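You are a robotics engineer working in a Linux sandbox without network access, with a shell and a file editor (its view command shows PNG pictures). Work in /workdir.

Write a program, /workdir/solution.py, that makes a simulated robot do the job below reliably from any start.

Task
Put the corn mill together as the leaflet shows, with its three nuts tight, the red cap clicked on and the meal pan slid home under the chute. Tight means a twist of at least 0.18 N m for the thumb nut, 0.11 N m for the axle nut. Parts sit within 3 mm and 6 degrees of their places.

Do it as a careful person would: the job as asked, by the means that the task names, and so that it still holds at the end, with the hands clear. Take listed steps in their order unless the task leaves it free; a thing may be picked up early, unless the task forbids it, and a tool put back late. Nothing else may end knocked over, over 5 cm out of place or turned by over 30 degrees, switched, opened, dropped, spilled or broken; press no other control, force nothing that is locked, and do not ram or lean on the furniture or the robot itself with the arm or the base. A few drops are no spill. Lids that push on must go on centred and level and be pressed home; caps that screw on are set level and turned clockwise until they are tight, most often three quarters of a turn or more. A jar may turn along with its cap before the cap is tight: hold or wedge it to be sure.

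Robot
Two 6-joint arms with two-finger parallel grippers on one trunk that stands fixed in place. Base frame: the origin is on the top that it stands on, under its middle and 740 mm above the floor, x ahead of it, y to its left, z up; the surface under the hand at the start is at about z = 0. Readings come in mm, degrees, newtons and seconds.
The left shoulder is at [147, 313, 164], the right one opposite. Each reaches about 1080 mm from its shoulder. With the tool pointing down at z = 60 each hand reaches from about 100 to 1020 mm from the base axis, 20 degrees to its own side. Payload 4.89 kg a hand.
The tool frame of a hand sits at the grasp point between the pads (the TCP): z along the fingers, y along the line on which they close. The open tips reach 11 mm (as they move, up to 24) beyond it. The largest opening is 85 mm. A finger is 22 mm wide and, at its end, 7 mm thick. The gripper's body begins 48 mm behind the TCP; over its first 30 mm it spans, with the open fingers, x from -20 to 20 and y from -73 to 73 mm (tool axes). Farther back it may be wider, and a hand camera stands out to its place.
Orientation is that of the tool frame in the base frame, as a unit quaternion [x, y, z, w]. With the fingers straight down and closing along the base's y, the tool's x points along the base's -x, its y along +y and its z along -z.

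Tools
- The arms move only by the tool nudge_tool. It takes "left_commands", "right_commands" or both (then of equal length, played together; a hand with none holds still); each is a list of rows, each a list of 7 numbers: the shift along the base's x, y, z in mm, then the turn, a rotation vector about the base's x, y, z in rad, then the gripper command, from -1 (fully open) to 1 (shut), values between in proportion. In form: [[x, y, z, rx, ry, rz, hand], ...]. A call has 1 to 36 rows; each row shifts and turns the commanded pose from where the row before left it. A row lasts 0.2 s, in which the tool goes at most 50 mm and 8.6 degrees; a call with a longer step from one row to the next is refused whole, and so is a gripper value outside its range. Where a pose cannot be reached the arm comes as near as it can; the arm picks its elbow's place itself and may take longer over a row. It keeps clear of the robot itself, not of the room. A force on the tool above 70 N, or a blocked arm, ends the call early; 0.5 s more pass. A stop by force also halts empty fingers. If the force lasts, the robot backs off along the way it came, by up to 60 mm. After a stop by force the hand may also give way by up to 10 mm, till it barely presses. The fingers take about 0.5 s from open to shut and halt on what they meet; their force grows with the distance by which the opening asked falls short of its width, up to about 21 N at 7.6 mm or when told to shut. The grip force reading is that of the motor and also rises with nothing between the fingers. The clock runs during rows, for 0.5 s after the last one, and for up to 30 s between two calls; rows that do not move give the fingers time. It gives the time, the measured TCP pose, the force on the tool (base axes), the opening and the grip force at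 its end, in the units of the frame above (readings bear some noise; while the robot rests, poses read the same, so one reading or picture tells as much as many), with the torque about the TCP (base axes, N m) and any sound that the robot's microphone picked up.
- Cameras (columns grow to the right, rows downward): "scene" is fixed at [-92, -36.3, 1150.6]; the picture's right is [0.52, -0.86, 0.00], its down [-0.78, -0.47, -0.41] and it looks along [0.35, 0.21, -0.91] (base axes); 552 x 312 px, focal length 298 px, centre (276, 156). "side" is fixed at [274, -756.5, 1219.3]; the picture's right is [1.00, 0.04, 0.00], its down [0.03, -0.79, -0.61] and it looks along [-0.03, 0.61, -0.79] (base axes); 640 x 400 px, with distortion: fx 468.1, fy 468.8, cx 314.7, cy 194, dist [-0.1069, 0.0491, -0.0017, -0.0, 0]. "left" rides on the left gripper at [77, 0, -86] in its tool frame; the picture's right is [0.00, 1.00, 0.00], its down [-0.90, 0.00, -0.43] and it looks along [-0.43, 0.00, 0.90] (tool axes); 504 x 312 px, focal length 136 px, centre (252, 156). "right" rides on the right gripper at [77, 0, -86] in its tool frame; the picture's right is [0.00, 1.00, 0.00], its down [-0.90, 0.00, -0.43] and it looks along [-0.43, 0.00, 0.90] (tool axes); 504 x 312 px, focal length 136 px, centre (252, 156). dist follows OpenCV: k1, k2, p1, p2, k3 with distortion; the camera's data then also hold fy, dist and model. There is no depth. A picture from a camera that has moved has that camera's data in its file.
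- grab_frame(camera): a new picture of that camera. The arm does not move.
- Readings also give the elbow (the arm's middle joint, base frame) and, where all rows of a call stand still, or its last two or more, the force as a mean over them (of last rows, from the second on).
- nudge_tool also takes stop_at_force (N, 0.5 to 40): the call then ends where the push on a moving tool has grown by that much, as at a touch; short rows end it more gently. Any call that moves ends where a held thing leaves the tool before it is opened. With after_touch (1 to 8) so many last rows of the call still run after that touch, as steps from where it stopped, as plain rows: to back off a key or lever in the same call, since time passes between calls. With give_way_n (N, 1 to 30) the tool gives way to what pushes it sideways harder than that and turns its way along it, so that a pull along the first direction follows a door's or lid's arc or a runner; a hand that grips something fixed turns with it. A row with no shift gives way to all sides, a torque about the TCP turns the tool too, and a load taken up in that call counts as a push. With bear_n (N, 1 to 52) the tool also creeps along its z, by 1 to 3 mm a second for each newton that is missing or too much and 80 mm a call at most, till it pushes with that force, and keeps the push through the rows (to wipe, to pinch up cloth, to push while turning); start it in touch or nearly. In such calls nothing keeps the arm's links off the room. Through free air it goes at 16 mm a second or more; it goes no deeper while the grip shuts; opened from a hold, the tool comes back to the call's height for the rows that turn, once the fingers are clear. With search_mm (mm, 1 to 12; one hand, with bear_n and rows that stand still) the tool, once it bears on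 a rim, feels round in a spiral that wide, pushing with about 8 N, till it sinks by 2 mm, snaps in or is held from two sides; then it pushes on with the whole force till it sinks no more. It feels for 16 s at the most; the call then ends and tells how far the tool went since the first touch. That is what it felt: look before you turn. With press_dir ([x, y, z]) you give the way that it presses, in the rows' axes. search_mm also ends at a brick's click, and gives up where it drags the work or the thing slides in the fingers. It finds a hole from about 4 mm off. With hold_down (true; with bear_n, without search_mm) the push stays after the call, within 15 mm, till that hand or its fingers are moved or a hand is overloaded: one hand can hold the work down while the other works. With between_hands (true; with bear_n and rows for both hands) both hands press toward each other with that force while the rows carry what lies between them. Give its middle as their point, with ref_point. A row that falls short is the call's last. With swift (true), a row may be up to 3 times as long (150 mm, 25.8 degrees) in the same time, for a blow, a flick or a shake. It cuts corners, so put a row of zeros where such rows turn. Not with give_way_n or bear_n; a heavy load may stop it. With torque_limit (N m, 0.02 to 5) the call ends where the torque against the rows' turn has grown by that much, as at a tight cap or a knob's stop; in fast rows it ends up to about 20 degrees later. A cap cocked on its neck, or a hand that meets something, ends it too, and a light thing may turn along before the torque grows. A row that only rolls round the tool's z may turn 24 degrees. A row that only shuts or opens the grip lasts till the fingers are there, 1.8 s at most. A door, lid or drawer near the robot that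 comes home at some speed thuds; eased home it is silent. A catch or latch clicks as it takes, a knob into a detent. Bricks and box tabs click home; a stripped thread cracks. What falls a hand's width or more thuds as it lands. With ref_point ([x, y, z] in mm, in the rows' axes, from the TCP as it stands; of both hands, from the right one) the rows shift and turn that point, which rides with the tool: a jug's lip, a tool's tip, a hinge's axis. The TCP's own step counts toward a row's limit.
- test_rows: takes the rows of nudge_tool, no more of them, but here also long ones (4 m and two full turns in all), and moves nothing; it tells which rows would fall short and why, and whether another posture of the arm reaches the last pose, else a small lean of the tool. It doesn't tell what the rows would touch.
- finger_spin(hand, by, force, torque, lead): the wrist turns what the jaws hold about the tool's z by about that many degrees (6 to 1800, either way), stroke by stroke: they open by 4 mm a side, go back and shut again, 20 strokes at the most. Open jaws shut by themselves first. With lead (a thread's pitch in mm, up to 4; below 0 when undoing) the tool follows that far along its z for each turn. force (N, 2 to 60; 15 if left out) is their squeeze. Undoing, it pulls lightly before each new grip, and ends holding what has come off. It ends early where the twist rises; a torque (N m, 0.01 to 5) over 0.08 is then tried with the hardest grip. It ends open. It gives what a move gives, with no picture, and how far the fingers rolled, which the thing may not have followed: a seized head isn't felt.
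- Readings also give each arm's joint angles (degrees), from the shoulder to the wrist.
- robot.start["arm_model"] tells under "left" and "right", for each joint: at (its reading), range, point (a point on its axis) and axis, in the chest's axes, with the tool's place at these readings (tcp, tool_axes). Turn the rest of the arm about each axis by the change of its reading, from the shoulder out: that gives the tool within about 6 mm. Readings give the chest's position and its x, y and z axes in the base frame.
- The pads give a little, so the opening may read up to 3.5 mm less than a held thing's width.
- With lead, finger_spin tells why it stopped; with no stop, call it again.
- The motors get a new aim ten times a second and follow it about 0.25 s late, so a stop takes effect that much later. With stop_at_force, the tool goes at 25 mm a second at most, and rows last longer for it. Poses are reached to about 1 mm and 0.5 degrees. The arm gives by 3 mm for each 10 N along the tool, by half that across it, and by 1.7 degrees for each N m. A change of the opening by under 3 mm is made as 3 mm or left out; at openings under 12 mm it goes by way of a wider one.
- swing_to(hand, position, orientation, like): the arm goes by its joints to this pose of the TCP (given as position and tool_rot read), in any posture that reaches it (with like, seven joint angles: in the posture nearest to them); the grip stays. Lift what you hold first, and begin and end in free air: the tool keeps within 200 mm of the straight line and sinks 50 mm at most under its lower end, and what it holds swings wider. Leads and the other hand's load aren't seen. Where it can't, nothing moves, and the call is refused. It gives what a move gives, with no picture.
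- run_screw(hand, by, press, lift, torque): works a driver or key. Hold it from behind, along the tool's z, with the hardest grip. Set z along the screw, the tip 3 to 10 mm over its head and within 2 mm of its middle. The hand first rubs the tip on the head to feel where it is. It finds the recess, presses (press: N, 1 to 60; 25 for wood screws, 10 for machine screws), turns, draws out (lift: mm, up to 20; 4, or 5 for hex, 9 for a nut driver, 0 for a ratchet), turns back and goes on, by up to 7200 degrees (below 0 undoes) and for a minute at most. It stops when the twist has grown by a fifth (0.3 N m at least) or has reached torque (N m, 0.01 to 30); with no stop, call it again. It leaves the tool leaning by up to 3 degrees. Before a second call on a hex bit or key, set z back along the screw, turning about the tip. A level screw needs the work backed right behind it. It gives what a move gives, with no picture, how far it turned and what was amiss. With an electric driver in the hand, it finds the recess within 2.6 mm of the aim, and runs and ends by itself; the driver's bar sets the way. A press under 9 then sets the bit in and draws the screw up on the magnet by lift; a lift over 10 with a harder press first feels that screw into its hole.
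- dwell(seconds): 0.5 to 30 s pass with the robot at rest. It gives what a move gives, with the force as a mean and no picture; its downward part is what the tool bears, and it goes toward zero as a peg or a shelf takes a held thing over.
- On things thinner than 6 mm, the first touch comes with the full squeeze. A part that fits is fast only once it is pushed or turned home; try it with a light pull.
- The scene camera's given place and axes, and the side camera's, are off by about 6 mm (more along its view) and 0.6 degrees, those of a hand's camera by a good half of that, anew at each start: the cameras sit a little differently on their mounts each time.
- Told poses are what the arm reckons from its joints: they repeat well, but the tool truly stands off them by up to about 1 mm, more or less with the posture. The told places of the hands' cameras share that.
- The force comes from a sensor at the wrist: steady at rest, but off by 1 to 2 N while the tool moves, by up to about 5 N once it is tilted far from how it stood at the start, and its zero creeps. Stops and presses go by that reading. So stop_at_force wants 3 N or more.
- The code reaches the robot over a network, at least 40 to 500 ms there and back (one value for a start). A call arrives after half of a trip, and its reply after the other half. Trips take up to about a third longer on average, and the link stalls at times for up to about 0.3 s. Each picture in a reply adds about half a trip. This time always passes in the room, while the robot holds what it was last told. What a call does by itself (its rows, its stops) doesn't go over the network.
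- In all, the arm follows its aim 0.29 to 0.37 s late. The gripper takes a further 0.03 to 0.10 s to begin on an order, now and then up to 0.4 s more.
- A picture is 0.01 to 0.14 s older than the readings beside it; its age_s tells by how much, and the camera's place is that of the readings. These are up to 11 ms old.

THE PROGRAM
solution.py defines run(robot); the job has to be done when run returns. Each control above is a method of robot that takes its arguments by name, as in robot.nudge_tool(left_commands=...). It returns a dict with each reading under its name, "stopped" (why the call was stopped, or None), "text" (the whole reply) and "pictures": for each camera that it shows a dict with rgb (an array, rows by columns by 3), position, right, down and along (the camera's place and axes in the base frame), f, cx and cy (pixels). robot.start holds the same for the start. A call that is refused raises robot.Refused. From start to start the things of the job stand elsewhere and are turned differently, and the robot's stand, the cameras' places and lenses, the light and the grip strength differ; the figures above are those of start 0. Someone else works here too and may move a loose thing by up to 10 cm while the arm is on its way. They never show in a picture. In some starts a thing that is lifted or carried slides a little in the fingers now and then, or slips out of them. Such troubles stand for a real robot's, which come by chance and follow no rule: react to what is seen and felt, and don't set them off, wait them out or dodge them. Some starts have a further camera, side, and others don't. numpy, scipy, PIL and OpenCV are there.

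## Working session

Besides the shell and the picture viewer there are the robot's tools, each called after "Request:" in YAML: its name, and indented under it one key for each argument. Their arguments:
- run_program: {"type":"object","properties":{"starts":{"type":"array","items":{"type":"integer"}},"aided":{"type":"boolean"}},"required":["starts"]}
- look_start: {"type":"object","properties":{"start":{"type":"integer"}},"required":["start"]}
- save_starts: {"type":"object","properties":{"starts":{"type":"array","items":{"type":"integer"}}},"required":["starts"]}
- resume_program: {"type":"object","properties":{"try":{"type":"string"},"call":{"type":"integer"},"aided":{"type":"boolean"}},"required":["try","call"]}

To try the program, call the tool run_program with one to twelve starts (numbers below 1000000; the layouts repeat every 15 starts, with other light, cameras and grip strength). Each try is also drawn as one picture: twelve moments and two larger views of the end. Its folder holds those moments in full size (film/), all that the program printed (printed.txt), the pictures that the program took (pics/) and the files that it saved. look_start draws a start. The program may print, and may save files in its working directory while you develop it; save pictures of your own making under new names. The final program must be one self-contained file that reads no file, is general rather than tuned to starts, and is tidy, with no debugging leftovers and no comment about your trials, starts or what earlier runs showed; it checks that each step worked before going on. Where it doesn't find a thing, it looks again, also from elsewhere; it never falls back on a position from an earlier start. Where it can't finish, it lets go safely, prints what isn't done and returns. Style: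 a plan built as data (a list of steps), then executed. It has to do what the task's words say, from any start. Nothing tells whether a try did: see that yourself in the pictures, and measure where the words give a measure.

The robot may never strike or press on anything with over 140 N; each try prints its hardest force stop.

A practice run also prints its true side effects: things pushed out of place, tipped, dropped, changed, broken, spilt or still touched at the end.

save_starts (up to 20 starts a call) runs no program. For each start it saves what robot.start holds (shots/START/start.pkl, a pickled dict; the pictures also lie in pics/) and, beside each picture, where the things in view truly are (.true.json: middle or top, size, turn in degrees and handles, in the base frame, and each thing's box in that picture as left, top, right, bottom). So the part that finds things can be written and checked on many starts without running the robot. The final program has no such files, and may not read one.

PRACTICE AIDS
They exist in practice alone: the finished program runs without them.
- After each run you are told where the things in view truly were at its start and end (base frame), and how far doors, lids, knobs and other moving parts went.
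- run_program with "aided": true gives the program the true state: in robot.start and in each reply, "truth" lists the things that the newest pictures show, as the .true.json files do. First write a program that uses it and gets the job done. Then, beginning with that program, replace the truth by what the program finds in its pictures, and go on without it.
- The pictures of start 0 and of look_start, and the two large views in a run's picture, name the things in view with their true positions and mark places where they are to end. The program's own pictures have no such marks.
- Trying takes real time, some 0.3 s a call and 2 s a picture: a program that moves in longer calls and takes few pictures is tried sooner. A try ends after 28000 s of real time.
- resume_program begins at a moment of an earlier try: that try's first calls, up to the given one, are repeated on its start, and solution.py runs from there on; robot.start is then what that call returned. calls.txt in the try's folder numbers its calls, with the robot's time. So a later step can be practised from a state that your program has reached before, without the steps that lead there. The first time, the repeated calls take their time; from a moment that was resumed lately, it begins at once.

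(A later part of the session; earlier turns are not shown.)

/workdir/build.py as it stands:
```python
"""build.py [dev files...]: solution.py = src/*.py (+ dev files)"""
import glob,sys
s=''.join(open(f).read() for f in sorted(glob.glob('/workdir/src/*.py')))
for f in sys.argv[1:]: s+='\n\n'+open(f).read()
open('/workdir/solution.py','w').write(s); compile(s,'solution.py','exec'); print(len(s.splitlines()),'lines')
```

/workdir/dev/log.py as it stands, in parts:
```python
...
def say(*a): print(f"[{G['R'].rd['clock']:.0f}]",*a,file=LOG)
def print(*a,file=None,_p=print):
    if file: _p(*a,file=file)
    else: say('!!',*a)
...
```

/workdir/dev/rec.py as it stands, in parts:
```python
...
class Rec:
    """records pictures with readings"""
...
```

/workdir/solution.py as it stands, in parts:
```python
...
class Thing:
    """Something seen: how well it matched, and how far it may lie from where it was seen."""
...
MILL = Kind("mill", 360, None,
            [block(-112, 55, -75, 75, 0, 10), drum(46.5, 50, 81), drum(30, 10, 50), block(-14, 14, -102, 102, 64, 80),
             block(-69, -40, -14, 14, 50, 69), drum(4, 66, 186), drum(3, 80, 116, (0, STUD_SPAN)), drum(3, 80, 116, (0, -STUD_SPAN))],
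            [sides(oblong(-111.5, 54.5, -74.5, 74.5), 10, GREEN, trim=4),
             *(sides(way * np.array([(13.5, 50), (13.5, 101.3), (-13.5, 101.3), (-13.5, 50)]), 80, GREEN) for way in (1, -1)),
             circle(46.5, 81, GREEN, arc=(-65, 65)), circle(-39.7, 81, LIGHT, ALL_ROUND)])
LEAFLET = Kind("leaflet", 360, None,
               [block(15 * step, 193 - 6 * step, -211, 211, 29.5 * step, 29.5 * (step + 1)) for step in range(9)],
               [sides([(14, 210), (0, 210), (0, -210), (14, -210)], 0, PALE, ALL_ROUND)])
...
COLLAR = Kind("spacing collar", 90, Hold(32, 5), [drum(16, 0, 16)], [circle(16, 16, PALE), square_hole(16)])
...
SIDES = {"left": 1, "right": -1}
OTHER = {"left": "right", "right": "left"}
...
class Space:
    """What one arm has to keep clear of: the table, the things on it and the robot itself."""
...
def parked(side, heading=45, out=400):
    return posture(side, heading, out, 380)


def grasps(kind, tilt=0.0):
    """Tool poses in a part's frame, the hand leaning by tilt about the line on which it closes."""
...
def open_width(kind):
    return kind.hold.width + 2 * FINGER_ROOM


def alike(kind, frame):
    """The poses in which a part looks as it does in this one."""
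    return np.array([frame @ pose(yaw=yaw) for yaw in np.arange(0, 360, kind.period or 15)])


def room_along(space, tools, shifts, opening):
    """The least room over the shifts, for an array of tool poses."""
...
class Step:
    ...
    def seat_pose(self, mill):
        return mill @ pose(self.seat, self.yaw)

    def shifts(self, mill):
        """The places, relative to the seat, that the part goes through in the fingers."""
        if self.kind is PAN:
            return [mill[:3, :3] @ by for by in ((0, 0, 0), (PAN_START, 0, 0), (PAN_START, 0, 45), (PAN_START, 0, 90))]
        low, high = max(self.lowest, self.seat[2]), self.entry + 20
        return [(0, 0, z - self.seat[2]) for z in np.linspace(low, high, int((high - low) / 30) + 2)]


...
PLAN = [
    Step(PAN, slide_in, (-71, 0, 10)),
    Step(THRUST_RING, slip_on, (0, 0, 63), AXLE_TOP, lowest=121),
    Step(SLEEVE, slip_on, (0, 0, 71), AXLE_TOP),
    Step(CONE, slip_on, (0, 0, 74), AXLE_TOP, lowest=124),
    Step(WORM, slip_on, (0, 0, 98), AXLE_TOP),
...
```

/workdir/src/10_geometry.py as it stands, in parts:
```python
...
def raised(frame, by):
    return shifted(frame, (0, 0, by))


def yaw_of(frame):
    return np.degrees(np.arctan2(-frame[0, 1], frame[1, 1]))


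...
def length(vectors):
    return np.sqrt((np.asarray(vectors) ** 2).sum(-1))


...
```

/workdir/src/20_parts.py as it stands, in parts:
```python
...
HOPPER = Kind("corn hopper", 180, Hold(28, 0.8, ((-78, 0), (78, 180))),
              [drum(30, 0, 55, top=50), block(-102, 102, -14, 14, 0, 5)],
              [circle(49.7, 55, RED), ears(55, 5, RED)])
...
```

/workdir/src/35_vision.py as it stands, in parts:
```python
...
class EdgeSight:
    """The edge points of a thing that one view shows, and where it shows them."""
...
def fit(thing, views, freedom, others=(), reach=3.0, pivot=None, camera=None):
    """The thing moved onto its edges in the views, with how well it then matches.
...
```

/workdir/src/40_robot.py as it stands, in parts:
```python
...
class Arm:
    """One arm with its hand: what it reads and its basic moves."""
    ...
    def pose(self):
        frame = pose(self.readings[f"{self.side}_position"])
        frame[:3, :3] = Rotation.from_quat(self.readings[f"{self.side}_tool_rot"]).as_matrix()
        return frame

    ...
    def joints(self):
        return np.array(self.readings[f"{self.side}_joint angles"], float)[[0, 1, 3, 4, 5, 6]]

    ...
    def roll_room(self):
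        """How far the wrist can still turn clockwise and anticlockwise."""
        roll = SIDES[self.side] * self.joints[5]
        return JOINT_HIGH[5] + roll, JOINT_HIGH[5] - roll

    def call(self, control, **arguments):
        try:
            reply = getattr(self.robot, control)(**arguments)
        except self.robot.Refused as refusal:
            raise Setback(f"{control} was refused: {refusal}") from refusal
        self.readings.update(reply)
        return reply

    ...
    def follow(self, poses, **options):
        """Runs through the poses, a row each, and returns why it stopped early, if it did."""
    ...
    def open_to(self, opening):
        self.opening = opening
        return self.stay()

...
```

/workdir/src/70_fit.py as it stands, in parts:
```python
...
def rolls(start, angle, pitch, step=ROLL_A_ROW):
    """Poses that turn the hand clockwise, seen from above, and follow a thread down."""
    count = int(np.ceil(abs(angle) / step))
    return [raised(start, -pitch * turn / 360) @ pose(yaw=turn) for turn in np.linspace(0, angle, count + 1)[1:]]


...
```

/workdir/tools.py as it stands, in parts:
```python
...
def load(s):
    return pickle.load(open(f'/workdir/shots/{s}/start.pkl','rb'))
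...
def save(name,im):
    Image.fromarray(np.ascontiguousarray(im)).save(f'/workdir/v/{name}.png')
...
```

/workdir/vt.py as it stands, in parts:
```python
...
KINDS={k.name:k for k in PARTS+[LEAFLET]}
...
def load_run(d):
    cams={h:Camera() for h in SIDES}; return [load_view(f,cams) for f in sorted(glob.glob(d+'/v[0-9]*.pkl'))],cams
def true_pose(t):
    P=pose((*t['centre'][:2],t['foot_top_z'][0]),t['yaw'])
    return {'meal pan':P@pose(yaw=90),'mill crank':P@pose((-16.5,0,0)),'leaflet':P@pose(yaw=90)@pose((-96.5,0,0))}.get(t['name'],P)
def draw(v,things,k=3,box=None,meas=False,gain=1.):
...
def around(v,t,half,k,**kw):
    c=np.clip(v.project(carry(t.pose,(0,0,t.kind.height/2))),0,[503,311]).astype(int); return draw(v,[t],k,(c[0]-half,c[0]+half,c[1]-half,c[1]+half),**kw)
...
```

```bash
cd /workdir; cat > dev/e1.py <<'EOF'
def run(robot):
    R=G['R']=Rec(robot); rd=dict(robot.start); arm=Arm(R,'right',rd); arm.opening=0
    def nut():
        T=[t for t in R.truth if t['name']=='thumb nut']; t=min(T,key=lambda t:length(np.array(t['centre'][:2])-arm.pose[:2,3])); return t['yaw'],t['foot_top_z']
    def show(tag,r=None): say(tag,'tool yaw %.1f z %.1f'%(yaw_of(arm.pose),arm.pose[2,3]),'j6',arm.joints[5],'nut',nut(),'T',arm.twist,'w',arm.width,'gf',rd['right_gripper_force'],(r or {}).get('stopped'),R.sound)
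    show('start')
    arm.open_to(36); show('open')
    arm.follow(rolls(arm.aim,-(arm.roll_room[1]-15),0)); show('back')
    arm.open_to(0); show('shut')
    for k in range(5):
        arm.follow(rolls(arm.aim,25,1.0,12.5)); show('25')
    for k in range(22):
        arm.follow(rolls(arm.aim,5,0,2.5)); show('5')
    arm.open_to(36); show('open')
    for k in range(2):
        r=arm.call('finger_spin',hand='right',by=120,force=30,torque=0.3,lead=1.0); arm.aim=arm.pose; show('spin',r); say(r['text'][-700:])
    arm.open_to(0); show('shut')
    for k in range(8):
        arm.follow(rolls(arm.aim,-4,0,2)); show('-4')
    arm.open_to(36); show('open')
    for k in range(2):
        r=arm.call('finger_spin',hand='right',by=120,force=30,torque=0.24,lead=1.0); arm.aim=arm.pose; show('spin',r); say(r['text'][-300:])
EOF
python build.py dev/rec.py dev/log.py dev/e1.py
python - <<'EOF'
import pickle,glob
for s in (35,38,40,44):
    f=[max(v['rd']['left_gripper_force'],v['rd']['right_gripper_force']) for v in (pickle.load(open(p,'rb')) for p in sorted(glob.glob(f'/workdir/runs/019_start{s}/v*.pkl'))) if v['tag'].startswith('held')]
    print(s,f)
EOF
```

```text
1688 lines
35 [35.6, 35.9, 35.3, 35.7, 35.6, 36.6, 36.0, 35.9, 36.6, 35.6, 35.3, 35.5, 35.7, 35.5, 35.9]
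38 [35.1, 34.1, 34.3, 34.5, 34.7, 34.4, 34.2, 34.9, 35.2, 35.1, 34.3, 35.2, 34.8, 34.5, 35.3, 34.8, 34.6, 33.9, 35.1, 34.9, 35.3, 34.6, 34.8, 34.8, 35.0, 34.3, 34.9]
40 [19.1, 19.5, 19.4, 20.0, 19.3, 19.6, 19.4, 20.0, 20.4, 19.7, 19.5, 15.5]
44 [40.1, 40.6, 41.1, 40.9, 41.3, 41.1, 40.8, 40.9, 40.9, 40.7, 40.8, 40.7, 40.1, 41.4, 40.4]
```

Request:
resume_program:
  try: "019_start40"
  call: 250
  aided: true

```text
start 40: the program ran to its end; ended at 677 s after 45 calls; force stops 0; side effects: none; picture: runs/020_start40/film.png
truly, at the start (base frame, mm): thrust ring middle [359.0, 154.0, 4.0], turned -168.0 degrees; square drive sleeve middle [336.0, 375.0, 50.0], turned 148.0 degrees; cone burr middle [259.0, 158.0, 12.0], turned -77.0 degrees; feed worm middle [516.0, 357.0, 19.0], turned 141.0 degrees; burr ring middle [59.0, 220.0, 6.0], turned -66.0 degrees; corn hopper middle [406.0, -329.0, 28.0], turned -15.0 degrees; stud spacer middle [430.0, 29.0, 4.0], turned 72.0 degrees; stud spacer middle [315.0, -154.0, 4.0], turned -94.0 degrees; spacing collar middle [128.0, -21.0, 8.0], turned 52.0 degrees; mill crank middle [472.0, 171.0, 29.0], turned 82.0 degrees; crank grip middle [383.0, -210.0, 20.0], turned 174.0 degrees; meal pan middle [205.0, -237.0, 16.0], turned -91.0 degrees; thumb nut middle [409.0, -91.0, 8.0], turned -136.0 degrees; thumb nut middle [324.0, -447.0, 8.0], turned -152.0 degrees; grip cap middle [209.0, -356.0, 7.0], turned -12.0 degrees; axle nut middle [256.0, -142.0, 10.0], turned -55.0 degrees
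truly, at the end (base frame, mm): thrust ring middle [310.0, -20.0, 67.0], turned 101.0 degrees; square drive sleeve middle [310.0, -19.0, 121.0], turned 91.0 degrees; cone burr middle [310.0, -19.0, 86.0], turned -89.0 degrees; feed worm middle [310.0, -20.0, 117.0], turned 90.0 degrees; burr ring middle [310.0, -21.0, 86.0], turned -90.0 degrees; corn hopper middle [311.0, -20.0, 120.0], turned 90.0 degrees; stud spacer middle [309.0, 68.0, 101.0], turned 72.0 degrees; stud spacer middle [310.0, -108.0, 101.0], turned -64.0 degrees; spacing collar middle [128.0, -21.0, 8.0], turned 52.0 degrees; mill crank middle [472.0, 171.0, 29.0], turned 82.0 degrees; crank grip middle [383.0, -210.0, 20.0], turned 174.0 degrees; meal pan middle [237.0, -20.0, 26.0], turned 90.0 degrees; thumb nut middle [310.0, 68.0, 112.0], turned 161.0 degrees; thumb nut middle [310.0, -108.0, 112.0], turned -71.0 degrees; grip cap middle [209.0, -356.0, 7.0], turned -12.0 degrees; axle nut middle [256.0, -142.0, 10.0], turned -55.0 degrees
```

```bash
cd /workdir; cut -c1-260 runs/020_start40/log.txt
```

```text
[576] start tool yaw -126.1 z 130.1 j6 157.8 nut (161.0, [106.0, 121.0]) T 0.04 w 27.2 gf 20.3 None 
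[578] open tool yaw -126.4 z 129.2 j6 158.1 nut (161.0, [106.0, 121.0]) T 0.02 w 36.4 gf 0.1 None 
[581] back tool yaw -173.0 z 129.8 j6 -155.4 nut (161.0, [106.0, 121.0]) T 0.01 w 36.4 gf 0.0 None 
[582] shut tool yaw -173.0 z 129.7 j6 -155.3 nut (161.0, [106.0, 121.0]) T 0.01 w 27.6 gf 19.2 None 
[584] 25 tool yaw 161.9 z 129.7 j6 -130.2 nut (136.0, [105.0, 120.0]) T 0.03 w 27.6 gf 20.0 None 
[585] 25 tool yaw 136.8 z 129.6 j6 -105.2 nut (111.0, [105.0, 120.0]) T 0.01 w 27.6 gf 19.4 None 
[586] 25 tool yaw 111.9 z 129.5 j6 -80.3 nut (86.0, [105.0, 120.0]) T 0.03 w 27.6 gf 19.5 None 
[587] 25 tool yaw 87.0 z 129.5 j6 -55.3 nut (61.0, [105.0, 120.0]) T 0.03 w 27.6 gf 19.8 None 
[588] 25 tool yaw 62.1 z 129.4 j6 -30.4 nut (36.0, [105.0, 120.0]) T 0.06 w 27.6 gf 19.9 None 
[589] 5 tool yaw 57.2 z 129.4 j6 -25.5 nut (31.0, [105.0, 120.0]) T 0.08 w 27.6 gf 20.2 None 
[591] 5 tool yaw 52.3 z 129.4 j6 -20.6 nut (27.0, [105.0, 120.0]) T 0.06 w 27.6 gf 19.6 None 
[592] 5 tool yaw 47.1 z 129.3 j6 -15.3 nut (25.0, [105.0, 120.0]) T 0.08 w 27.6 gf 19.9 None 
[593] 5 tool yaw 42.2 z 129.3 j6 -10.4 nut (24.0, [105.0, 120.0]) T 0.09 w 27.2 gf 19.6 None 
[594] 5 tool yaw 37.2 z 129.3 j6 -5.4 nut (19.0, [105.0, 120.0]) T 0.07 w 27.2 gf 20.2 None 
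[595] 5 tool yaw 32.2 z 129.3 j6 -0.4 nut (15.0, [105.0, 120.0]) T 0.12 w 27.2 gf 19.9 None 
[597] 5 tool yaw 27.2 z 129.3 j6 4.6 nut (10.0, [105.0, 120.0]) T 0.09 w 27.2 gf 19.8 None 
[598] 5 tool yaw 22.1 z 129.3 j6 9.6 nut (5.0, [105.0, 120.0]) T 0.08 w 27.2 gf 19.9 None 
[599] 5 tool yaw 17.1 z 129.2 j6 14.6 nut (0.0, [105.0, 120.0]) T 0.08 w 27.2 gf 20.2 None 
[600] 5 tool yaw 12.2 z 129.2 j6 19.5 nut (-5.0, [105.0, 120.0]) T 0.13 w 27.2 gf 19.3 None 
[602] 5 tool yaw 7.2 z 129.2 j6 24.4 nut (-9.0, [105.0, 120.0]) T 0.12 w 27.2 gf 19.7 None 
[603] 5 tool yaw 2.2 z 129.2 j6 29.5 nut (-14.0, [105.0, 120.0]) T 0.09 w 27.2 gf 19.5 None 
[604] 5 tool yaw -2.7 z 129.2 j6 34.4 nut (-19.0, [105.0, 120.0]) T 0.07 w 27.2 gf 19.9 None 
[605] 5 tool yaw -7.8 z 129.2 j6 39.4 nut (-24.0, [105.0, 120.0]) T 0.07 w 27.2 gf 19.6 None 
[606] 5 tool yaw -12.7 z 129.1 j6 44.4 nut (-29.0, [105.0, 120.0]) T 0.13 w 27.2 gf 19.7 None 
[607] 5 tool yaw -17.9 z 129.1 j6 49.5 nut (-34.0, [105.0, 120.0]) T 0.12 w 27.2 gf 19.2 None 
[609] 5 tool yaw -22.6 z 129.1 j6 54.2 nut (-38.0, [105.0, 120.0]) T 0.14 w 26.8 gf 19.7 None 
[610] 5 tool yaw -28.0 z 129.1 j6 59.6 nut (-44.0, [105.0, 120.0]) T 0.14 w 26.8 gf 20.0 None 
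[611] 5 tool yaw -32.8 z 129.1 j6 64.5 nut (-48.0, [105.0, 120.0]) T 0.16 w 26.8 gf 20.1 None 
[612] 5 tool yaw -37.6 z 129.1 j6 69.2 nut (-53.0, [105.0, 120.0]) T 0.19 w 26.8 gf 19.6 None 
[613] 5 tool yaw -42.9 z 129.1 j6 74.5 nut (-57.0, [105.0, 120.0]) T 0.22 w 26.8 gf 19.5 None 
[615] 5 tool yaw -47.4 z 129.1 j6 79.0 nut (-61.0, [105.0, 120.0]) T 0.26 w 27.2 gf 19.4 None 
[616] open tool yaw -48.0 z 129.0 j6 79.6 nut (-61.0, [105.0, 120.0]) T 0.02 w 36.4 gf 0.1 None 
[628] spin tool yaw -55.3 z 129.2 j6 87.0 nut (-68.0, [105.0, 120.0]) T 0.01 w 41.2 gf 0.0 the twist at the wrist rose to the torque asked for 
[628] : [0.03, 0.21, 0.0]
left_gripper_width: 44.8
left_gripper_force: 0.0
left_joint angles: [-45.1, -12.3, 0.0, 96.1, 84.0, 89.9, -0.6]
left_elbow: [1.0, 351.1, 578.9]
right_position: [310.0, -107.8, 129.2]
right_tool_rot: [0.464, 0.886, 0.001, -0.002]
right_contact_force: [-0.5, -0.1, 0.1]
right_mean force: [-0.41, -0.07, 0.29]
right_torque: [0.0, -0.09, 0.01]
right_gripper_width: 41.2
right_gripper_force: 0.0
right_joint angles: [31.6, -6.9, 0.0, 130.1, 123.2, 89.8, 87.0]
right_elbow: [13.0, -440.9, 586.0]
chest position: [0.1, -0.1, 164.0]
chest axes: [[1.0, 0.0, 0.0], [0.0, 1.0, 0.0], [0.0, 0.0, 1.0]]
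fingers rolled: 1.0
strokes: 2
stopped: the twist at the wrist rose to the torque asked for
[659] spin tool yaw 4.9 z 157.2 j6 26.4 nut (-71.0, [105.0, 120.0]) T 0.0 w 85.6 gf 0.4 the force on the tool changed by as much as was asked; the commanded pose is now the measured one 
[659] .19, -0.01]
left_gripper_width: 44.8
left_gripper_force: 0.1
left_joint angles: [-45.1, -12.3, 0.0, 96.1, 84.0, 89.9, -0.6]
left_elbow: [1.0, 351.1, 578.9]
right_position: [310.9, -107.3, 157.2]
right_tool_rot: [-0.043, 0.999, 0.004, -0.005]
right_contact_force: [-0.9, -0.2, 3.1]
right_torque: [0.1, -0.12, 0.0]
right_gripper_width: 85.6
right_gripper_force: 0.4
right_joint angles: [31.3, -9.3, 0.0, 127.2, 117.8, 89.3, 26.4]
right_elbow: [-1.9, -449.9, 582.9]
chest position: [0.1, -0.1, 164.0]
chest axes: [[1.0, 0.0, 0.0], [0.0, 1.0, 0.0], [0.0, 0.0, 1.0]]
stopped: the force on the tool changed by as much as was asked; the commanded pose is now the measured one
fingers rolled: 60.0
strokes: 1
[661] shut tool yaw 5.2 z 156.7 j6 26.3 nut (-71.0, [105.0, 120.0]) T 0.01 w 0.0 gf 16.3 None 
[662] -4 tool yaw 8.8 z 156.7 j6 22.6 nut (-71.0, [105.0, 120.0]) T 0.01 w 0.0 gf 16.4 None 
[663] -4 tool yaw 13.0 z 156.6 j6 18.5 nut (-71.0, [105.0, 120.0]) T 0.0 w 0.0 gf 16.2 None 
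[665] -4 tool yaw 16.7 z 156.5 j6 14.7 nut (-71.0, [105.0, 120.0]) T 0.0 w 0.0 gf 16.6 None 
[666] -4 tool yaw 20.9 z 156.5 j6 10.5 nut (-71.0, [105.0, 120.0]) T 0.01 w 0.0 gf 16.3 None 
[667] -4 tool yaw 24.7 z 156.4 j6 6.8 nut (-71.0, [105.0, 120.0]) T 0.01 w 0.0 gf 16.2 None 
[668] -4 tool yaw 29.0 z 156.3 j6 2.6 nut (-71.0, [105.0, 120.0]) T -0.01 w 0.0 gf 15.7 None 
[669] -4 tool yaw 32.8 z 156.3 j6 -1.3 nut (-71.0, [105.0, 120.0]) T 0.01 w 0.0 gf 15.8 None 
[671] -4 tool yaw 36.8 z 157.1 j6 -5.4 nut (-71.0, [105.0, 120.0]) T 0.0 w 0.0 gf 16.3 None 
[672] open tool yaw 36.8 z 157.0 j6 -5.4 nut (-71.0, [105.0, 120.0]) T 0.0 w 36.0 gf 0.1 None 
[674] spin tool yaw 36.8 z 157.0 j6 -5.4 nut (-71.0, [105.0, 120.0]) T 0.01 w 0.0 gf 16.5 the jaws are shut, and hold nothing 
[674] 
right_gripper_force: 16.5
right_joint angles: [31.5, -9.3, 0.0, 127.3, 117.8, 89.8, -5.4]
right_elbow: [-2.1, -450.0, 582.8]
chest position: [0.1, -0.1, 164.0]
chest axes: [[1.0, 0.0, 0.0], [0.0, 1.0, 0.0], [0.0, 0.0, 1.0]]
fingers rolled: 0.0
strokes: 0
stopped: the jaws are shut, and hold nothing
[677] spin tool yaw 36.8 z 157.0 j6 -5.4 nut (-71.0, [105.0, 120.0]) T 0.0 w 0.0 gf 16.1 the jaws are shut, and hold nothing 
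[677] 
right_gripper_force: 16.1
right_joint angles: [31.5, -9.3, 0.0, 127.3, 117.8, 89.8, -5.4]
right_elbow: [-2.1, -450.0, 582.8]
chest position: [0.1, -0.1, 164.0]
chest axes: [[1.0, 0.0, 0.0], [0.0, 1.0, 0.0], [0.0, 0.0, 1.0]]
fingers rolled: 0.0
strokes: 0
stopped: the jaws are shut, and hold nothing
```

```bash
cd /workdir; ls start0/pics; cat start0/pics/000_side.json | head -30; python - <<'EOF'
import json,glob
f=sorted(glob.glob('/workdir/shots/0/**/*.true.json',recursive=True)); print(f)
d=json.load(open(f[0])); print(type(d)); 
for t in (d if isinstance(d,list) else d.get('things',d)): 
    if 'pan' in str(t) or 'mill' in str(t.get('name','')) or 'place' in str(t): print(t)
EOF
cut -c1-200 runs/019_start35/log.txt | head -8; grep -n -i "pan" runs/0*/printed.txt | cut -c1-220 | head -30
```

```text
000_left.json
000_left.png
000_right.json
000_right.png
000_scene.json
000_scene.png
000_side.json
000_side.png
{"position": [274.0, -756.5, 1219.3], "right": [0.9991, 0.0431, 0.0], "down": [0.0342, -0.7933, -0.6078], "along": [-0.0262, 0.6073, -0.7941], "f": 468.1, "cx": 314.7, "cy": 194.0, "fy": 468.8, "dist": [-0.1069, 0.0491, -0.0017, -0.0, 0], "model": "radial", "age_s": 0.095}['/workdir/shots/0/pics/000_left.true.json', '/workdir/shots/0/pics/000_right.true.json', '/workdir/shots/0/pics/000_scene.true.json', '/workdir/shots/0/pics/000_side.true.json']
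<class 'dict'>
{'name': 'mill crank', 'centre': [442.0, 479.0, 29.0], 'size': [192.0, 38.0, 58.0], 'yaw': 18.0, 'tilt': 0, 'foot_top_z': [0.0, 59.0], 'box': [202, 70, 233, 133]}
{'name': 'meal pan', 'centre': [280.0, -275.0, 16.0], 'size': [56.0, 66.0, 32.0], 'yaw': 132.0, 'tilt': 0, 'foot_top_z': [0.0, 32.0]}
[81] prepared {'left': array([310.2 , -21.09,  -0.19]), 'right': array([310.55, -20.18,  -0.32])} 16 [('meal pan', np.float64(0.42)), ('axle nut', np.float64(0.4))]
[81] PICK meal pan [ 264. -404.] left lean 0 worth 11.3 park 10 call 46
[116]   lifted w 56.2 held [-18.48   0.    32.85] true-est [ 1.3 -0.2  1. ] yaw -0.2 tilt 0/0.2
[120]   measured [-0.26 -0.36  1.29] match 0.45 true-est [1.6 0.9 1.1] yaw 0.3 tilt 0/0.5
[126]   sink to 8.8 stop foot [-108.2    0.1   10.7] F [ 0.4 -0.2  0.3] true-est [-2.  -0.  -0.7] yaw -0.1 tilt 1/0.1 
[134] DONE meal pan (array([-73.6,   0.2,  10. ]), 90.0, 0) call 65
[134] PICK thrust ring [443.  99.] left lean 0 worth 12.6 park 45 call 65
[146]   lifted w 27.3 held [-1.13  0.   25.45] true-est [-0.2 -0.   0.5] yaw 0.0 tilt 0/0.0
runs/005_start14/printed.txt:31:meal_pan 0 [-0.5 -0.2 -0.1] 54.0
runs/005_start14/printed.txt:32:meal_pan 1 [-1.   0.2 -0.4] 54.0
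runs/010_start14/printed.txt:1:   truth meal pan [  -6.9 -463.7   16. ] -153.0 0 [0.0, 32.0]
runs/010_start14/printed.txt:5:   truth meal pan [  -6.9 -463.7   45. ] -153.0 0 [29.0, 61.0]
runs/010_start14/printed.txt:6:   truth meal pan [-97.9   0.3  53. ] -90.0 55 [17.0, 90.0]
runs/010_start14/printed.txt:8:   truth meal pan [-97.9   0.3  53. ] -90.0 55 [17.0, 89.0]
runs/010_start14/printed.txt:10:   truth meal pan [-97.9   0.3  54. ] -90.0 54 [18.0, 90.0]
runs/010_start14/printed.txt:13:   truth meal pan [-98.9   0.3  47. ] -88.0 59 [10.0, 83.0]
runs/018_start21/printed.txt:3:looks 2 meal pan [ 177. -498.] 160.0
runs/018_start22/printed.txt:3:looks 1 meal pan [ 322. -514.] 180.0
runs/018_start24/printed.txt:7:no plan meal pan [ 491. -289.]
runs/018_start26/printed.txt:4:looks 2 meal pan [  38. -181.] 180.0
runs/018_start27/printed.txt:4:looks 0 meal pan [ 186. -441.] 169.99999999999997
runs/018_start30/printed.txt:3:looks 2 meal pan [ 280. -275.] 180.0
runs/018_start31/printed.txt:3:looks 2 meal pan [ 183. -311.] 180.0
runs/018_start32/printed.txt:3:looks 1 meal pan [ 223. -367.] 180.0
```

View /workdir/runs/019_start38/film.png

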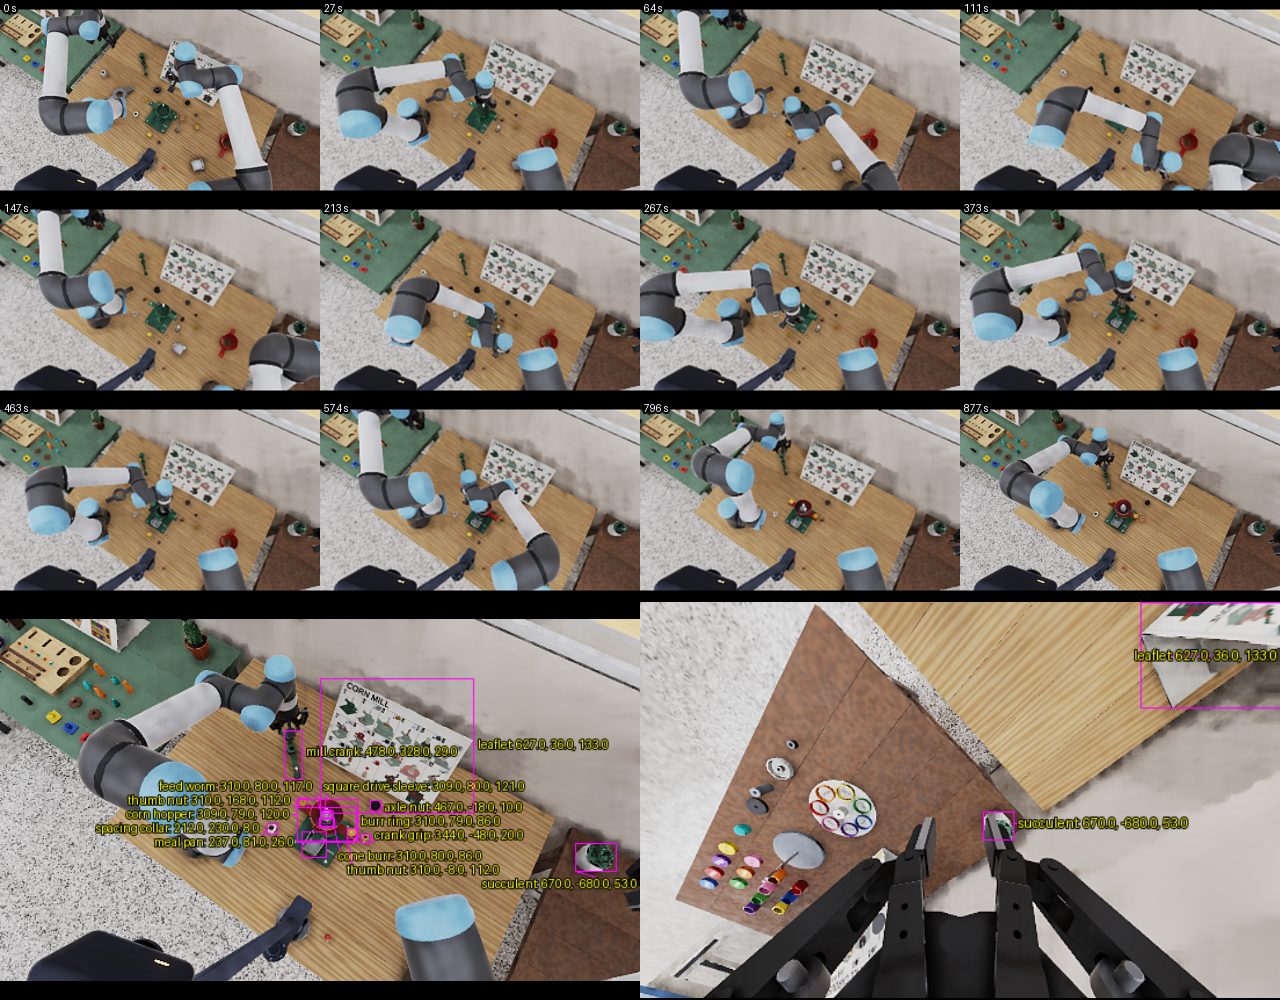

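```bash
cd /workdir; python build.py; cat vt.py | head -70; cat > t3.py <<'EOF'
from solution import *
import pickle
for my in ((310,-120),(310,-20),(310,80),(260,130)):
    mill=pose((*my,0)); fitted=[Thing(MILL,mill,doubt=0),Thing(LEAFLET,pose((530,my[1]-44,0)),doubt=3)]
    out=[]
    for step in PLAN:
        if step.kind is COLLAR: step.lowest=144
        seats=alike(step.kind,step.seat_pose(mill)); r=[]
        for side in SIDES:
            sp=Space(side,fitted,parked(OTHER[side]))
            room=room_along(sp,seats[:,None]@grasps(step.kind),step.shifts(mill),open_width(step.kind))
            r.append('%.1f/%.0f%%'%(room.max(),100*(room>0).mean()))
        out.append(step.kind.name[-8:]+' '+' '.join(r)); fitted.append(Thing(step.kind,step.seat_pose(mill),doubt=0))
    print(my,' | '.join(out))
EOF
python t3.py
```

```text
1567 lines
"""offline vision harness"""
import glob,pickle,sys,time,json
exec(''.join(open(f).read() for f in sorted(glob.glob('/workdir/src/[1-3]*.py'))))
from tools import save,grid,up
np.set_printoptions(suppress=True,precision=2,linewidth=160)
KINDS={k.name:k for k in PARTS+[LEAFLET]}
def J(rd,h): return np.array(rd[h+'_joint angles'],float)[[0,1,3,4,5,6]]
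def load_view(f,cams):
    d=pickle.load(open(f,'rb')); h=d['side']; rd=d['rd']
    v=View(d['picture'],cams[h],robot_balls(h,J(rd,h),J(rd,OTHER[h]),rd[h+'_gripper_width'])); v.truth=d['truth']; v.rgb=d['picture']['rgb']; v.side=h; v.tag=d['tag']; v.rd=rd
    v.tool=pose(rd[h+'_position']); v.tool[:3,:3]=Rotation.from_quat(rd[h+'_tool_rot']).as_matrix(); return v
def load_run(d):
    cams={h:Camera() for h in SIDES}; return [load_view(f,cams) for f in sorted(glob.glob(d+'/v[0-9]*.pkl'))],cams
def true_pose(t):
    P=pose((*t['centre'][:2],t['foot_top_z'][0]),t['yaw'])
    return {'meal pan':P@pose(yaw=90),'mill crank':P@pose((-16.5,0,0)),'leaflet':P@pose(yaw=90)@pose((-96.5,0,0))}.get(t['name'],P)
def draw(v,things,k=3,box=None,meas=False,gain=1.):
    if box is None: box=(0,504,0,312)
    u0,u1,v0,v1=box; pad=cv2.copyMakeBorder(v.rgb,100,100,100,100,0)
    im=np.ascontiguousarray(up(pad[v0+100:v1+100,u0+100:u1+100],k))
    if gain!=1: im=(255*(im/255.)**(1/gain)).astype(np.uint8)
    for t in things:
        s=EdgeSight(v,t)
        if not len(s.edges): continue
        for q in (v.project(carry(t.pose,s.edges[:,:3]))+.5-[u0,v0])*k-.5: cv2.circle(im,tuple(np.round(q*16).astype(int).tolist()),10,(255,0,255),-1,cv2.LINE_AA,4)
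    return im
def around(v,t,half,k,**kw):
    c=np.clip(v.project(carry(t.pose,(0,0,t.kind.height/2))),0,[503,311]).astype(int); return draw(v,[t],k,(c[0]-half,c[0]+half,c[1]-half,c[1]+half),**kw)
def calibrated(d):
    V,cams=load_run(d); m=Map(V[:2],4.); mill=m.candidates(MILL,1)[0]; leaf=[f for f in m.candidates(LEAFLET,8) if gap(f.pose,mill.pose)<400][0]; mills={}
    for h in SIDES:
        C=[v for v in V if v.side==h and v.tag=='cal']
        for views,reach in ((C[:6],5),(C[:8],2)): mill=fit(mill,views,standing(MILL,rise=.7),reach=reach,camera=cams[h])
        mills[h]=mill
    return V,cams,mills,leaf
def truths(V):
    T=[]
    for v in V:
        for t in v.truth:
            if t['name']!='leaflet' and not any(t['name']==u['name'] and length(np.array(t['centre'])-u['centre'])<3 for u in T): T.append(t)
    return [Thing(KINDS[t['name']],true_pose(t)) for t in T]
def runs018():
    for d,c,m,l in pickle.load(open('/workdir/cal018.pkl','rb')):
        V,cams=load_run(d)
        for h in SIDES: cams[h].correction=c[h]
        yield d,V,[Thing(MILL,m['left']),Thing(LEAFLET,l)]
def closeups():
    for d,V,F in runs018():
        T=truths([v for v in V if v.tag in('cal','start')])
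        for tag in dict.fromkeys(v.tag for v in V if '|' in v.tag):
            n,x,y=tag.split('|'); t=min([t for t in T if t.kind.name==n],key=lambda t:length(t.pose[:2,3]-[float(x),float(y)]))
            W=[v for v in V if v.tag==tag]
            if n=='meal pan' and d.endswith('21'): continue
            yield d,t,W,F+[u for u in T if u is not t]
(310, -120) meal pan 17.6/50% 17.6/50% | ust ring 7.1/92% 7.1/96% | e sleeve 11.6/100% 11.6/100% | one burr 6.9/92% 6.9/96% | eed worm 4.0/92% 4.0/96% | urr ring 6.8/100% 6.8/100% | n hopper 9.5/100% 9.5/100% | d spacer 6.5/42% 6.5/42% | d spacer 6.5/38% 6.5/42% | humb nut 15.6/96% 15.6/96% | humb nut 15.6/96% 15.6/96% | g collar 3.8/92% 3.8/96% | ll crank 12.9/100% 12.9/100% | axle nut 13.4/92% 13.4/96% | ank grip 16.5/96% 16.5/92% | grip cap 8.3/96% 8.3/92%
(310, -20) meal pan 17.6/50% 17.6/50% | ust ring 7.1/96% 7.1/96% | e sleeve 11.6/100% 11.6/100% | one burr 6.9/96% 6.9/96% | eed worm 4.0/96% 4.0/96% | urr ring 6.8/100% 6.8/100% | n hopper 9.5/100% 9.5/100% | d spacer 6.5/42% 6.5/42% | d spacer 6.5/38% 6.5/42% | humb nut 15.6/92% 15.6/96% | humb nut 15.6/92% 15.6/96% | g collar 3.8/96% 3.8/96% | ll crank 12.9/100% 12.9/100% | axle nut 13.4/96% 13.4/96% | ank grip 16.5/92% 16.5/96% | grip cap 8.3/92% 8.3/96%
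(310, 80) meal pan 17.6/50% 17.6/50% | ust ring 7.1/92% 7.1/96% | e sleeve 11.6/100% 11.6/100% | one burr 6.9/92% 6.9/96% | eed worm 4.0/92% 4.0/96% | urr ring 6.8/100% 6.8/100% | n hopper 9.5/100% 9.5/100% | d spacer 6.5/42% 6.5/38% | d spacer 6.5/42% 6.5/42% | humb nut 15.6/92% 15.6/92% | humb nut 15.6/96% 15.6/96% | g collar 3.8/92% 3.8/96% | ll crank 12.9/100% 12.9/100% | axle nut 13.4/92% 13.4/96% | ank grip 16.5/96% 16.5/96% | grip cap 8.3/96% 8.3/96%
(260, 130) meal pan 17.6/50% 17.6/50% | ust ring 7.1/96% 7.1/96% | e sleeve 11.6/100% 11.6/100% | one burr 6.9/96% 6.9/96% | eed worm 4.0/96% 4.0/96% | urr ring 6.8/100% 6.8/100% | n hopper 9.5/100% 9.5/100% | d spacer 6.5/42% 6.5/17% | d spacer 6.5/42% 6.5/38% | humb nut 15.6/96% 15.6/42% | humb nut 15.6/96% 15.6/92% | g collar 3.8/96% 3.8/96% | ll crank 12.9/100% 12.9/100% | axle nut 13.4/96% 13.4/96% | ank grip 16.5/96% 16.5/96% | grip cap 8.3/96% 8.3/96%
```

```bash
cd /workdir; cat > t4.py <<'EOF'
from vt import *
ims=[]
for s in (35,38,40,44):
    d=f'runs/019_start{s}'; V,cams=load_run(d); S=pickle.load(open(d+'/state10.pkl','rb'))
    for h in SIDES: cams[h].correction=S['cams'][h]
    mill=Thing(MILL,S['mill']); F=[Thing(KINDS[n],p) for n,p in S['fitted']]
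    out=[]
    D=[v for v in V if v.tag.startswith('done')][:10]
    for i,v in enumerate(D):
        t=F[i]; t=replace(t,pose=t.pose)
        a=fit(t,[v],(1,1,1,0,0,3),[mill,*F[:i]],reach=2)
        b=fit(replace(t,pose=raised(t.pose,{1:55,3:48}.get(i,12))),[v],(1,1,3,0,0,3),[mill,*F[:i]],reach=2)
        out.append('%s %.2f/%.2f sh%.1f'%(t.kind.name[-6:],a.match,b.match,EdgeSight(v,t,[mill,*F[:i]]).share))
        if s==38: ims.append(around(v,a,60,2))
    print(s,' | '.join(out))
    if s==38:
        for v in V:
            if v.tag in('held corn hopper',): 
                t=[t for t in v.truth if t['name']=='corn hopper'][0]; big=draw(v,[Thing(HOPPER,true_pose(t))],2)
save(np.vstack([np.hstack(ims[:5]),np.hstack(ims[5:])]),'done'); save(big,'hop')
EOF
python t4.py; ls v | tail -3; grep -n "def save" -A4 tools.py
```

```text
35 al pan 0.50/0.34 sh0.8 | t ring 0.00/0.03 sh0.0 | sleeve 0.36/0.27 sh0.4 | e burr 0.10/0.06 sh0.2 | d worm 0.45/0.15 sh0.4 | r ring 0.64/0.41 sh0.7 | hopper 0.49/0.39 sh0.4 | spacer 0.25/0.33 sh0.6 | spacer 0.13/0.04 sh0.6 | mb nut 0.71/0.59 sh0.6
38 al pan 0.42/0.31 sh0.8 | t ring 0.00/0.02 sh0.0 | sleeve 0.13/0.22 sh0.4 | e burr 0.04/0.07 sh0.2 | d worm 0.31/0.12 sh0.5 | r ring 0.54/0.56 sh0.7 | hopper 0.60/0.41 sh0.3 | spacer 0.36/0.06 sh0.6 | spacer 0.20/0.14 sh0.6 | mb nut 0.57/0.35 sh0.6
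40 al pan 0.65/0.48 sh0.8 | t ring 0.00/0.04 sh0.0 | sleeve 0.41/0.32 sh0.4 | e burr 0.07/0.07 sh0.1 | d worm 0.51/0.28 sh0.5 | r ring 0.60/0.46 sh0.7 | hopper 0.57/0.40 sh0.4 | spacer 0.24/0.27 sh0.6 | spacer 0.17/0.12 sh0.6 | mb nut 0.59/0.46 sh0.6
44 al pan 0.65/0.46 sh0.8 | t ring 0.00/0.02 sh0.0 | sleeve 0.37/0.24 sh0.5 | e burr 0.13/0.07 sh0.2 | d worm 0.37/0.27 sh0.5 | r ring 0.62/0.35 sh0.6 | hopper 0.59/0.40 sh0.4 | spacer 0.13/0.06 sh0.6 | spacer 0.10/0.15 sh0.6 | mb nut 0.66/0.21 sh0.6
a.png
9:def save(name,im):
10-    Image.fromarray(np.ascontiguousarray(im)).save(f'/workdir/v/{name}.png')
11-def rd(p):
12-    return np.array(Image.open(p).convert('RGB'))
13-def grid(ims,cols):Traceback (most recent call last):
    typemode, rawmode, color_modes = _fromarray_typemap[typekey]
                                     ~~~~~~~~~~~~~~~~~~^^^^^^^^^
KeyError: ((1, 1), '<U4')

The above exception was the direct cause of the following exception:

Traceback (most recent call last):
  File "/workdir/t4.py", line 20, in <module>
    save(np.vstack([np.hstack(ims[:5]),np.hstack(ims[5:])]),'done'); save(big,'hop')
    ~~~~^^^^^^^^^^^^^^^^^^^^^^^^^^^^^^^^^^^^^^^^^^^^^^^^^^^^^^^^^^^
  File "/workdir/tools.py", line 10, in save
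    Image.fromarray(np.ascontiguousarray(im)).save(f'/workdir/v/{name}.png')
    ~~~~~~~~~~~~~~~^^^^^^^^^^^^^^^^^^^^^^^^^^
TypeError: Cannot handle this data type: (1, 1), <U4
```

```bash
cd /workdir; sed -i "s/^save(np.vstack.*/save('done',np.vstack([np.hstack(ims[:5]),np.hstack(ims[5:])])); save('hop',big)/" t4.py; python t4.py >/dev/null
```

```text
(no output)
```

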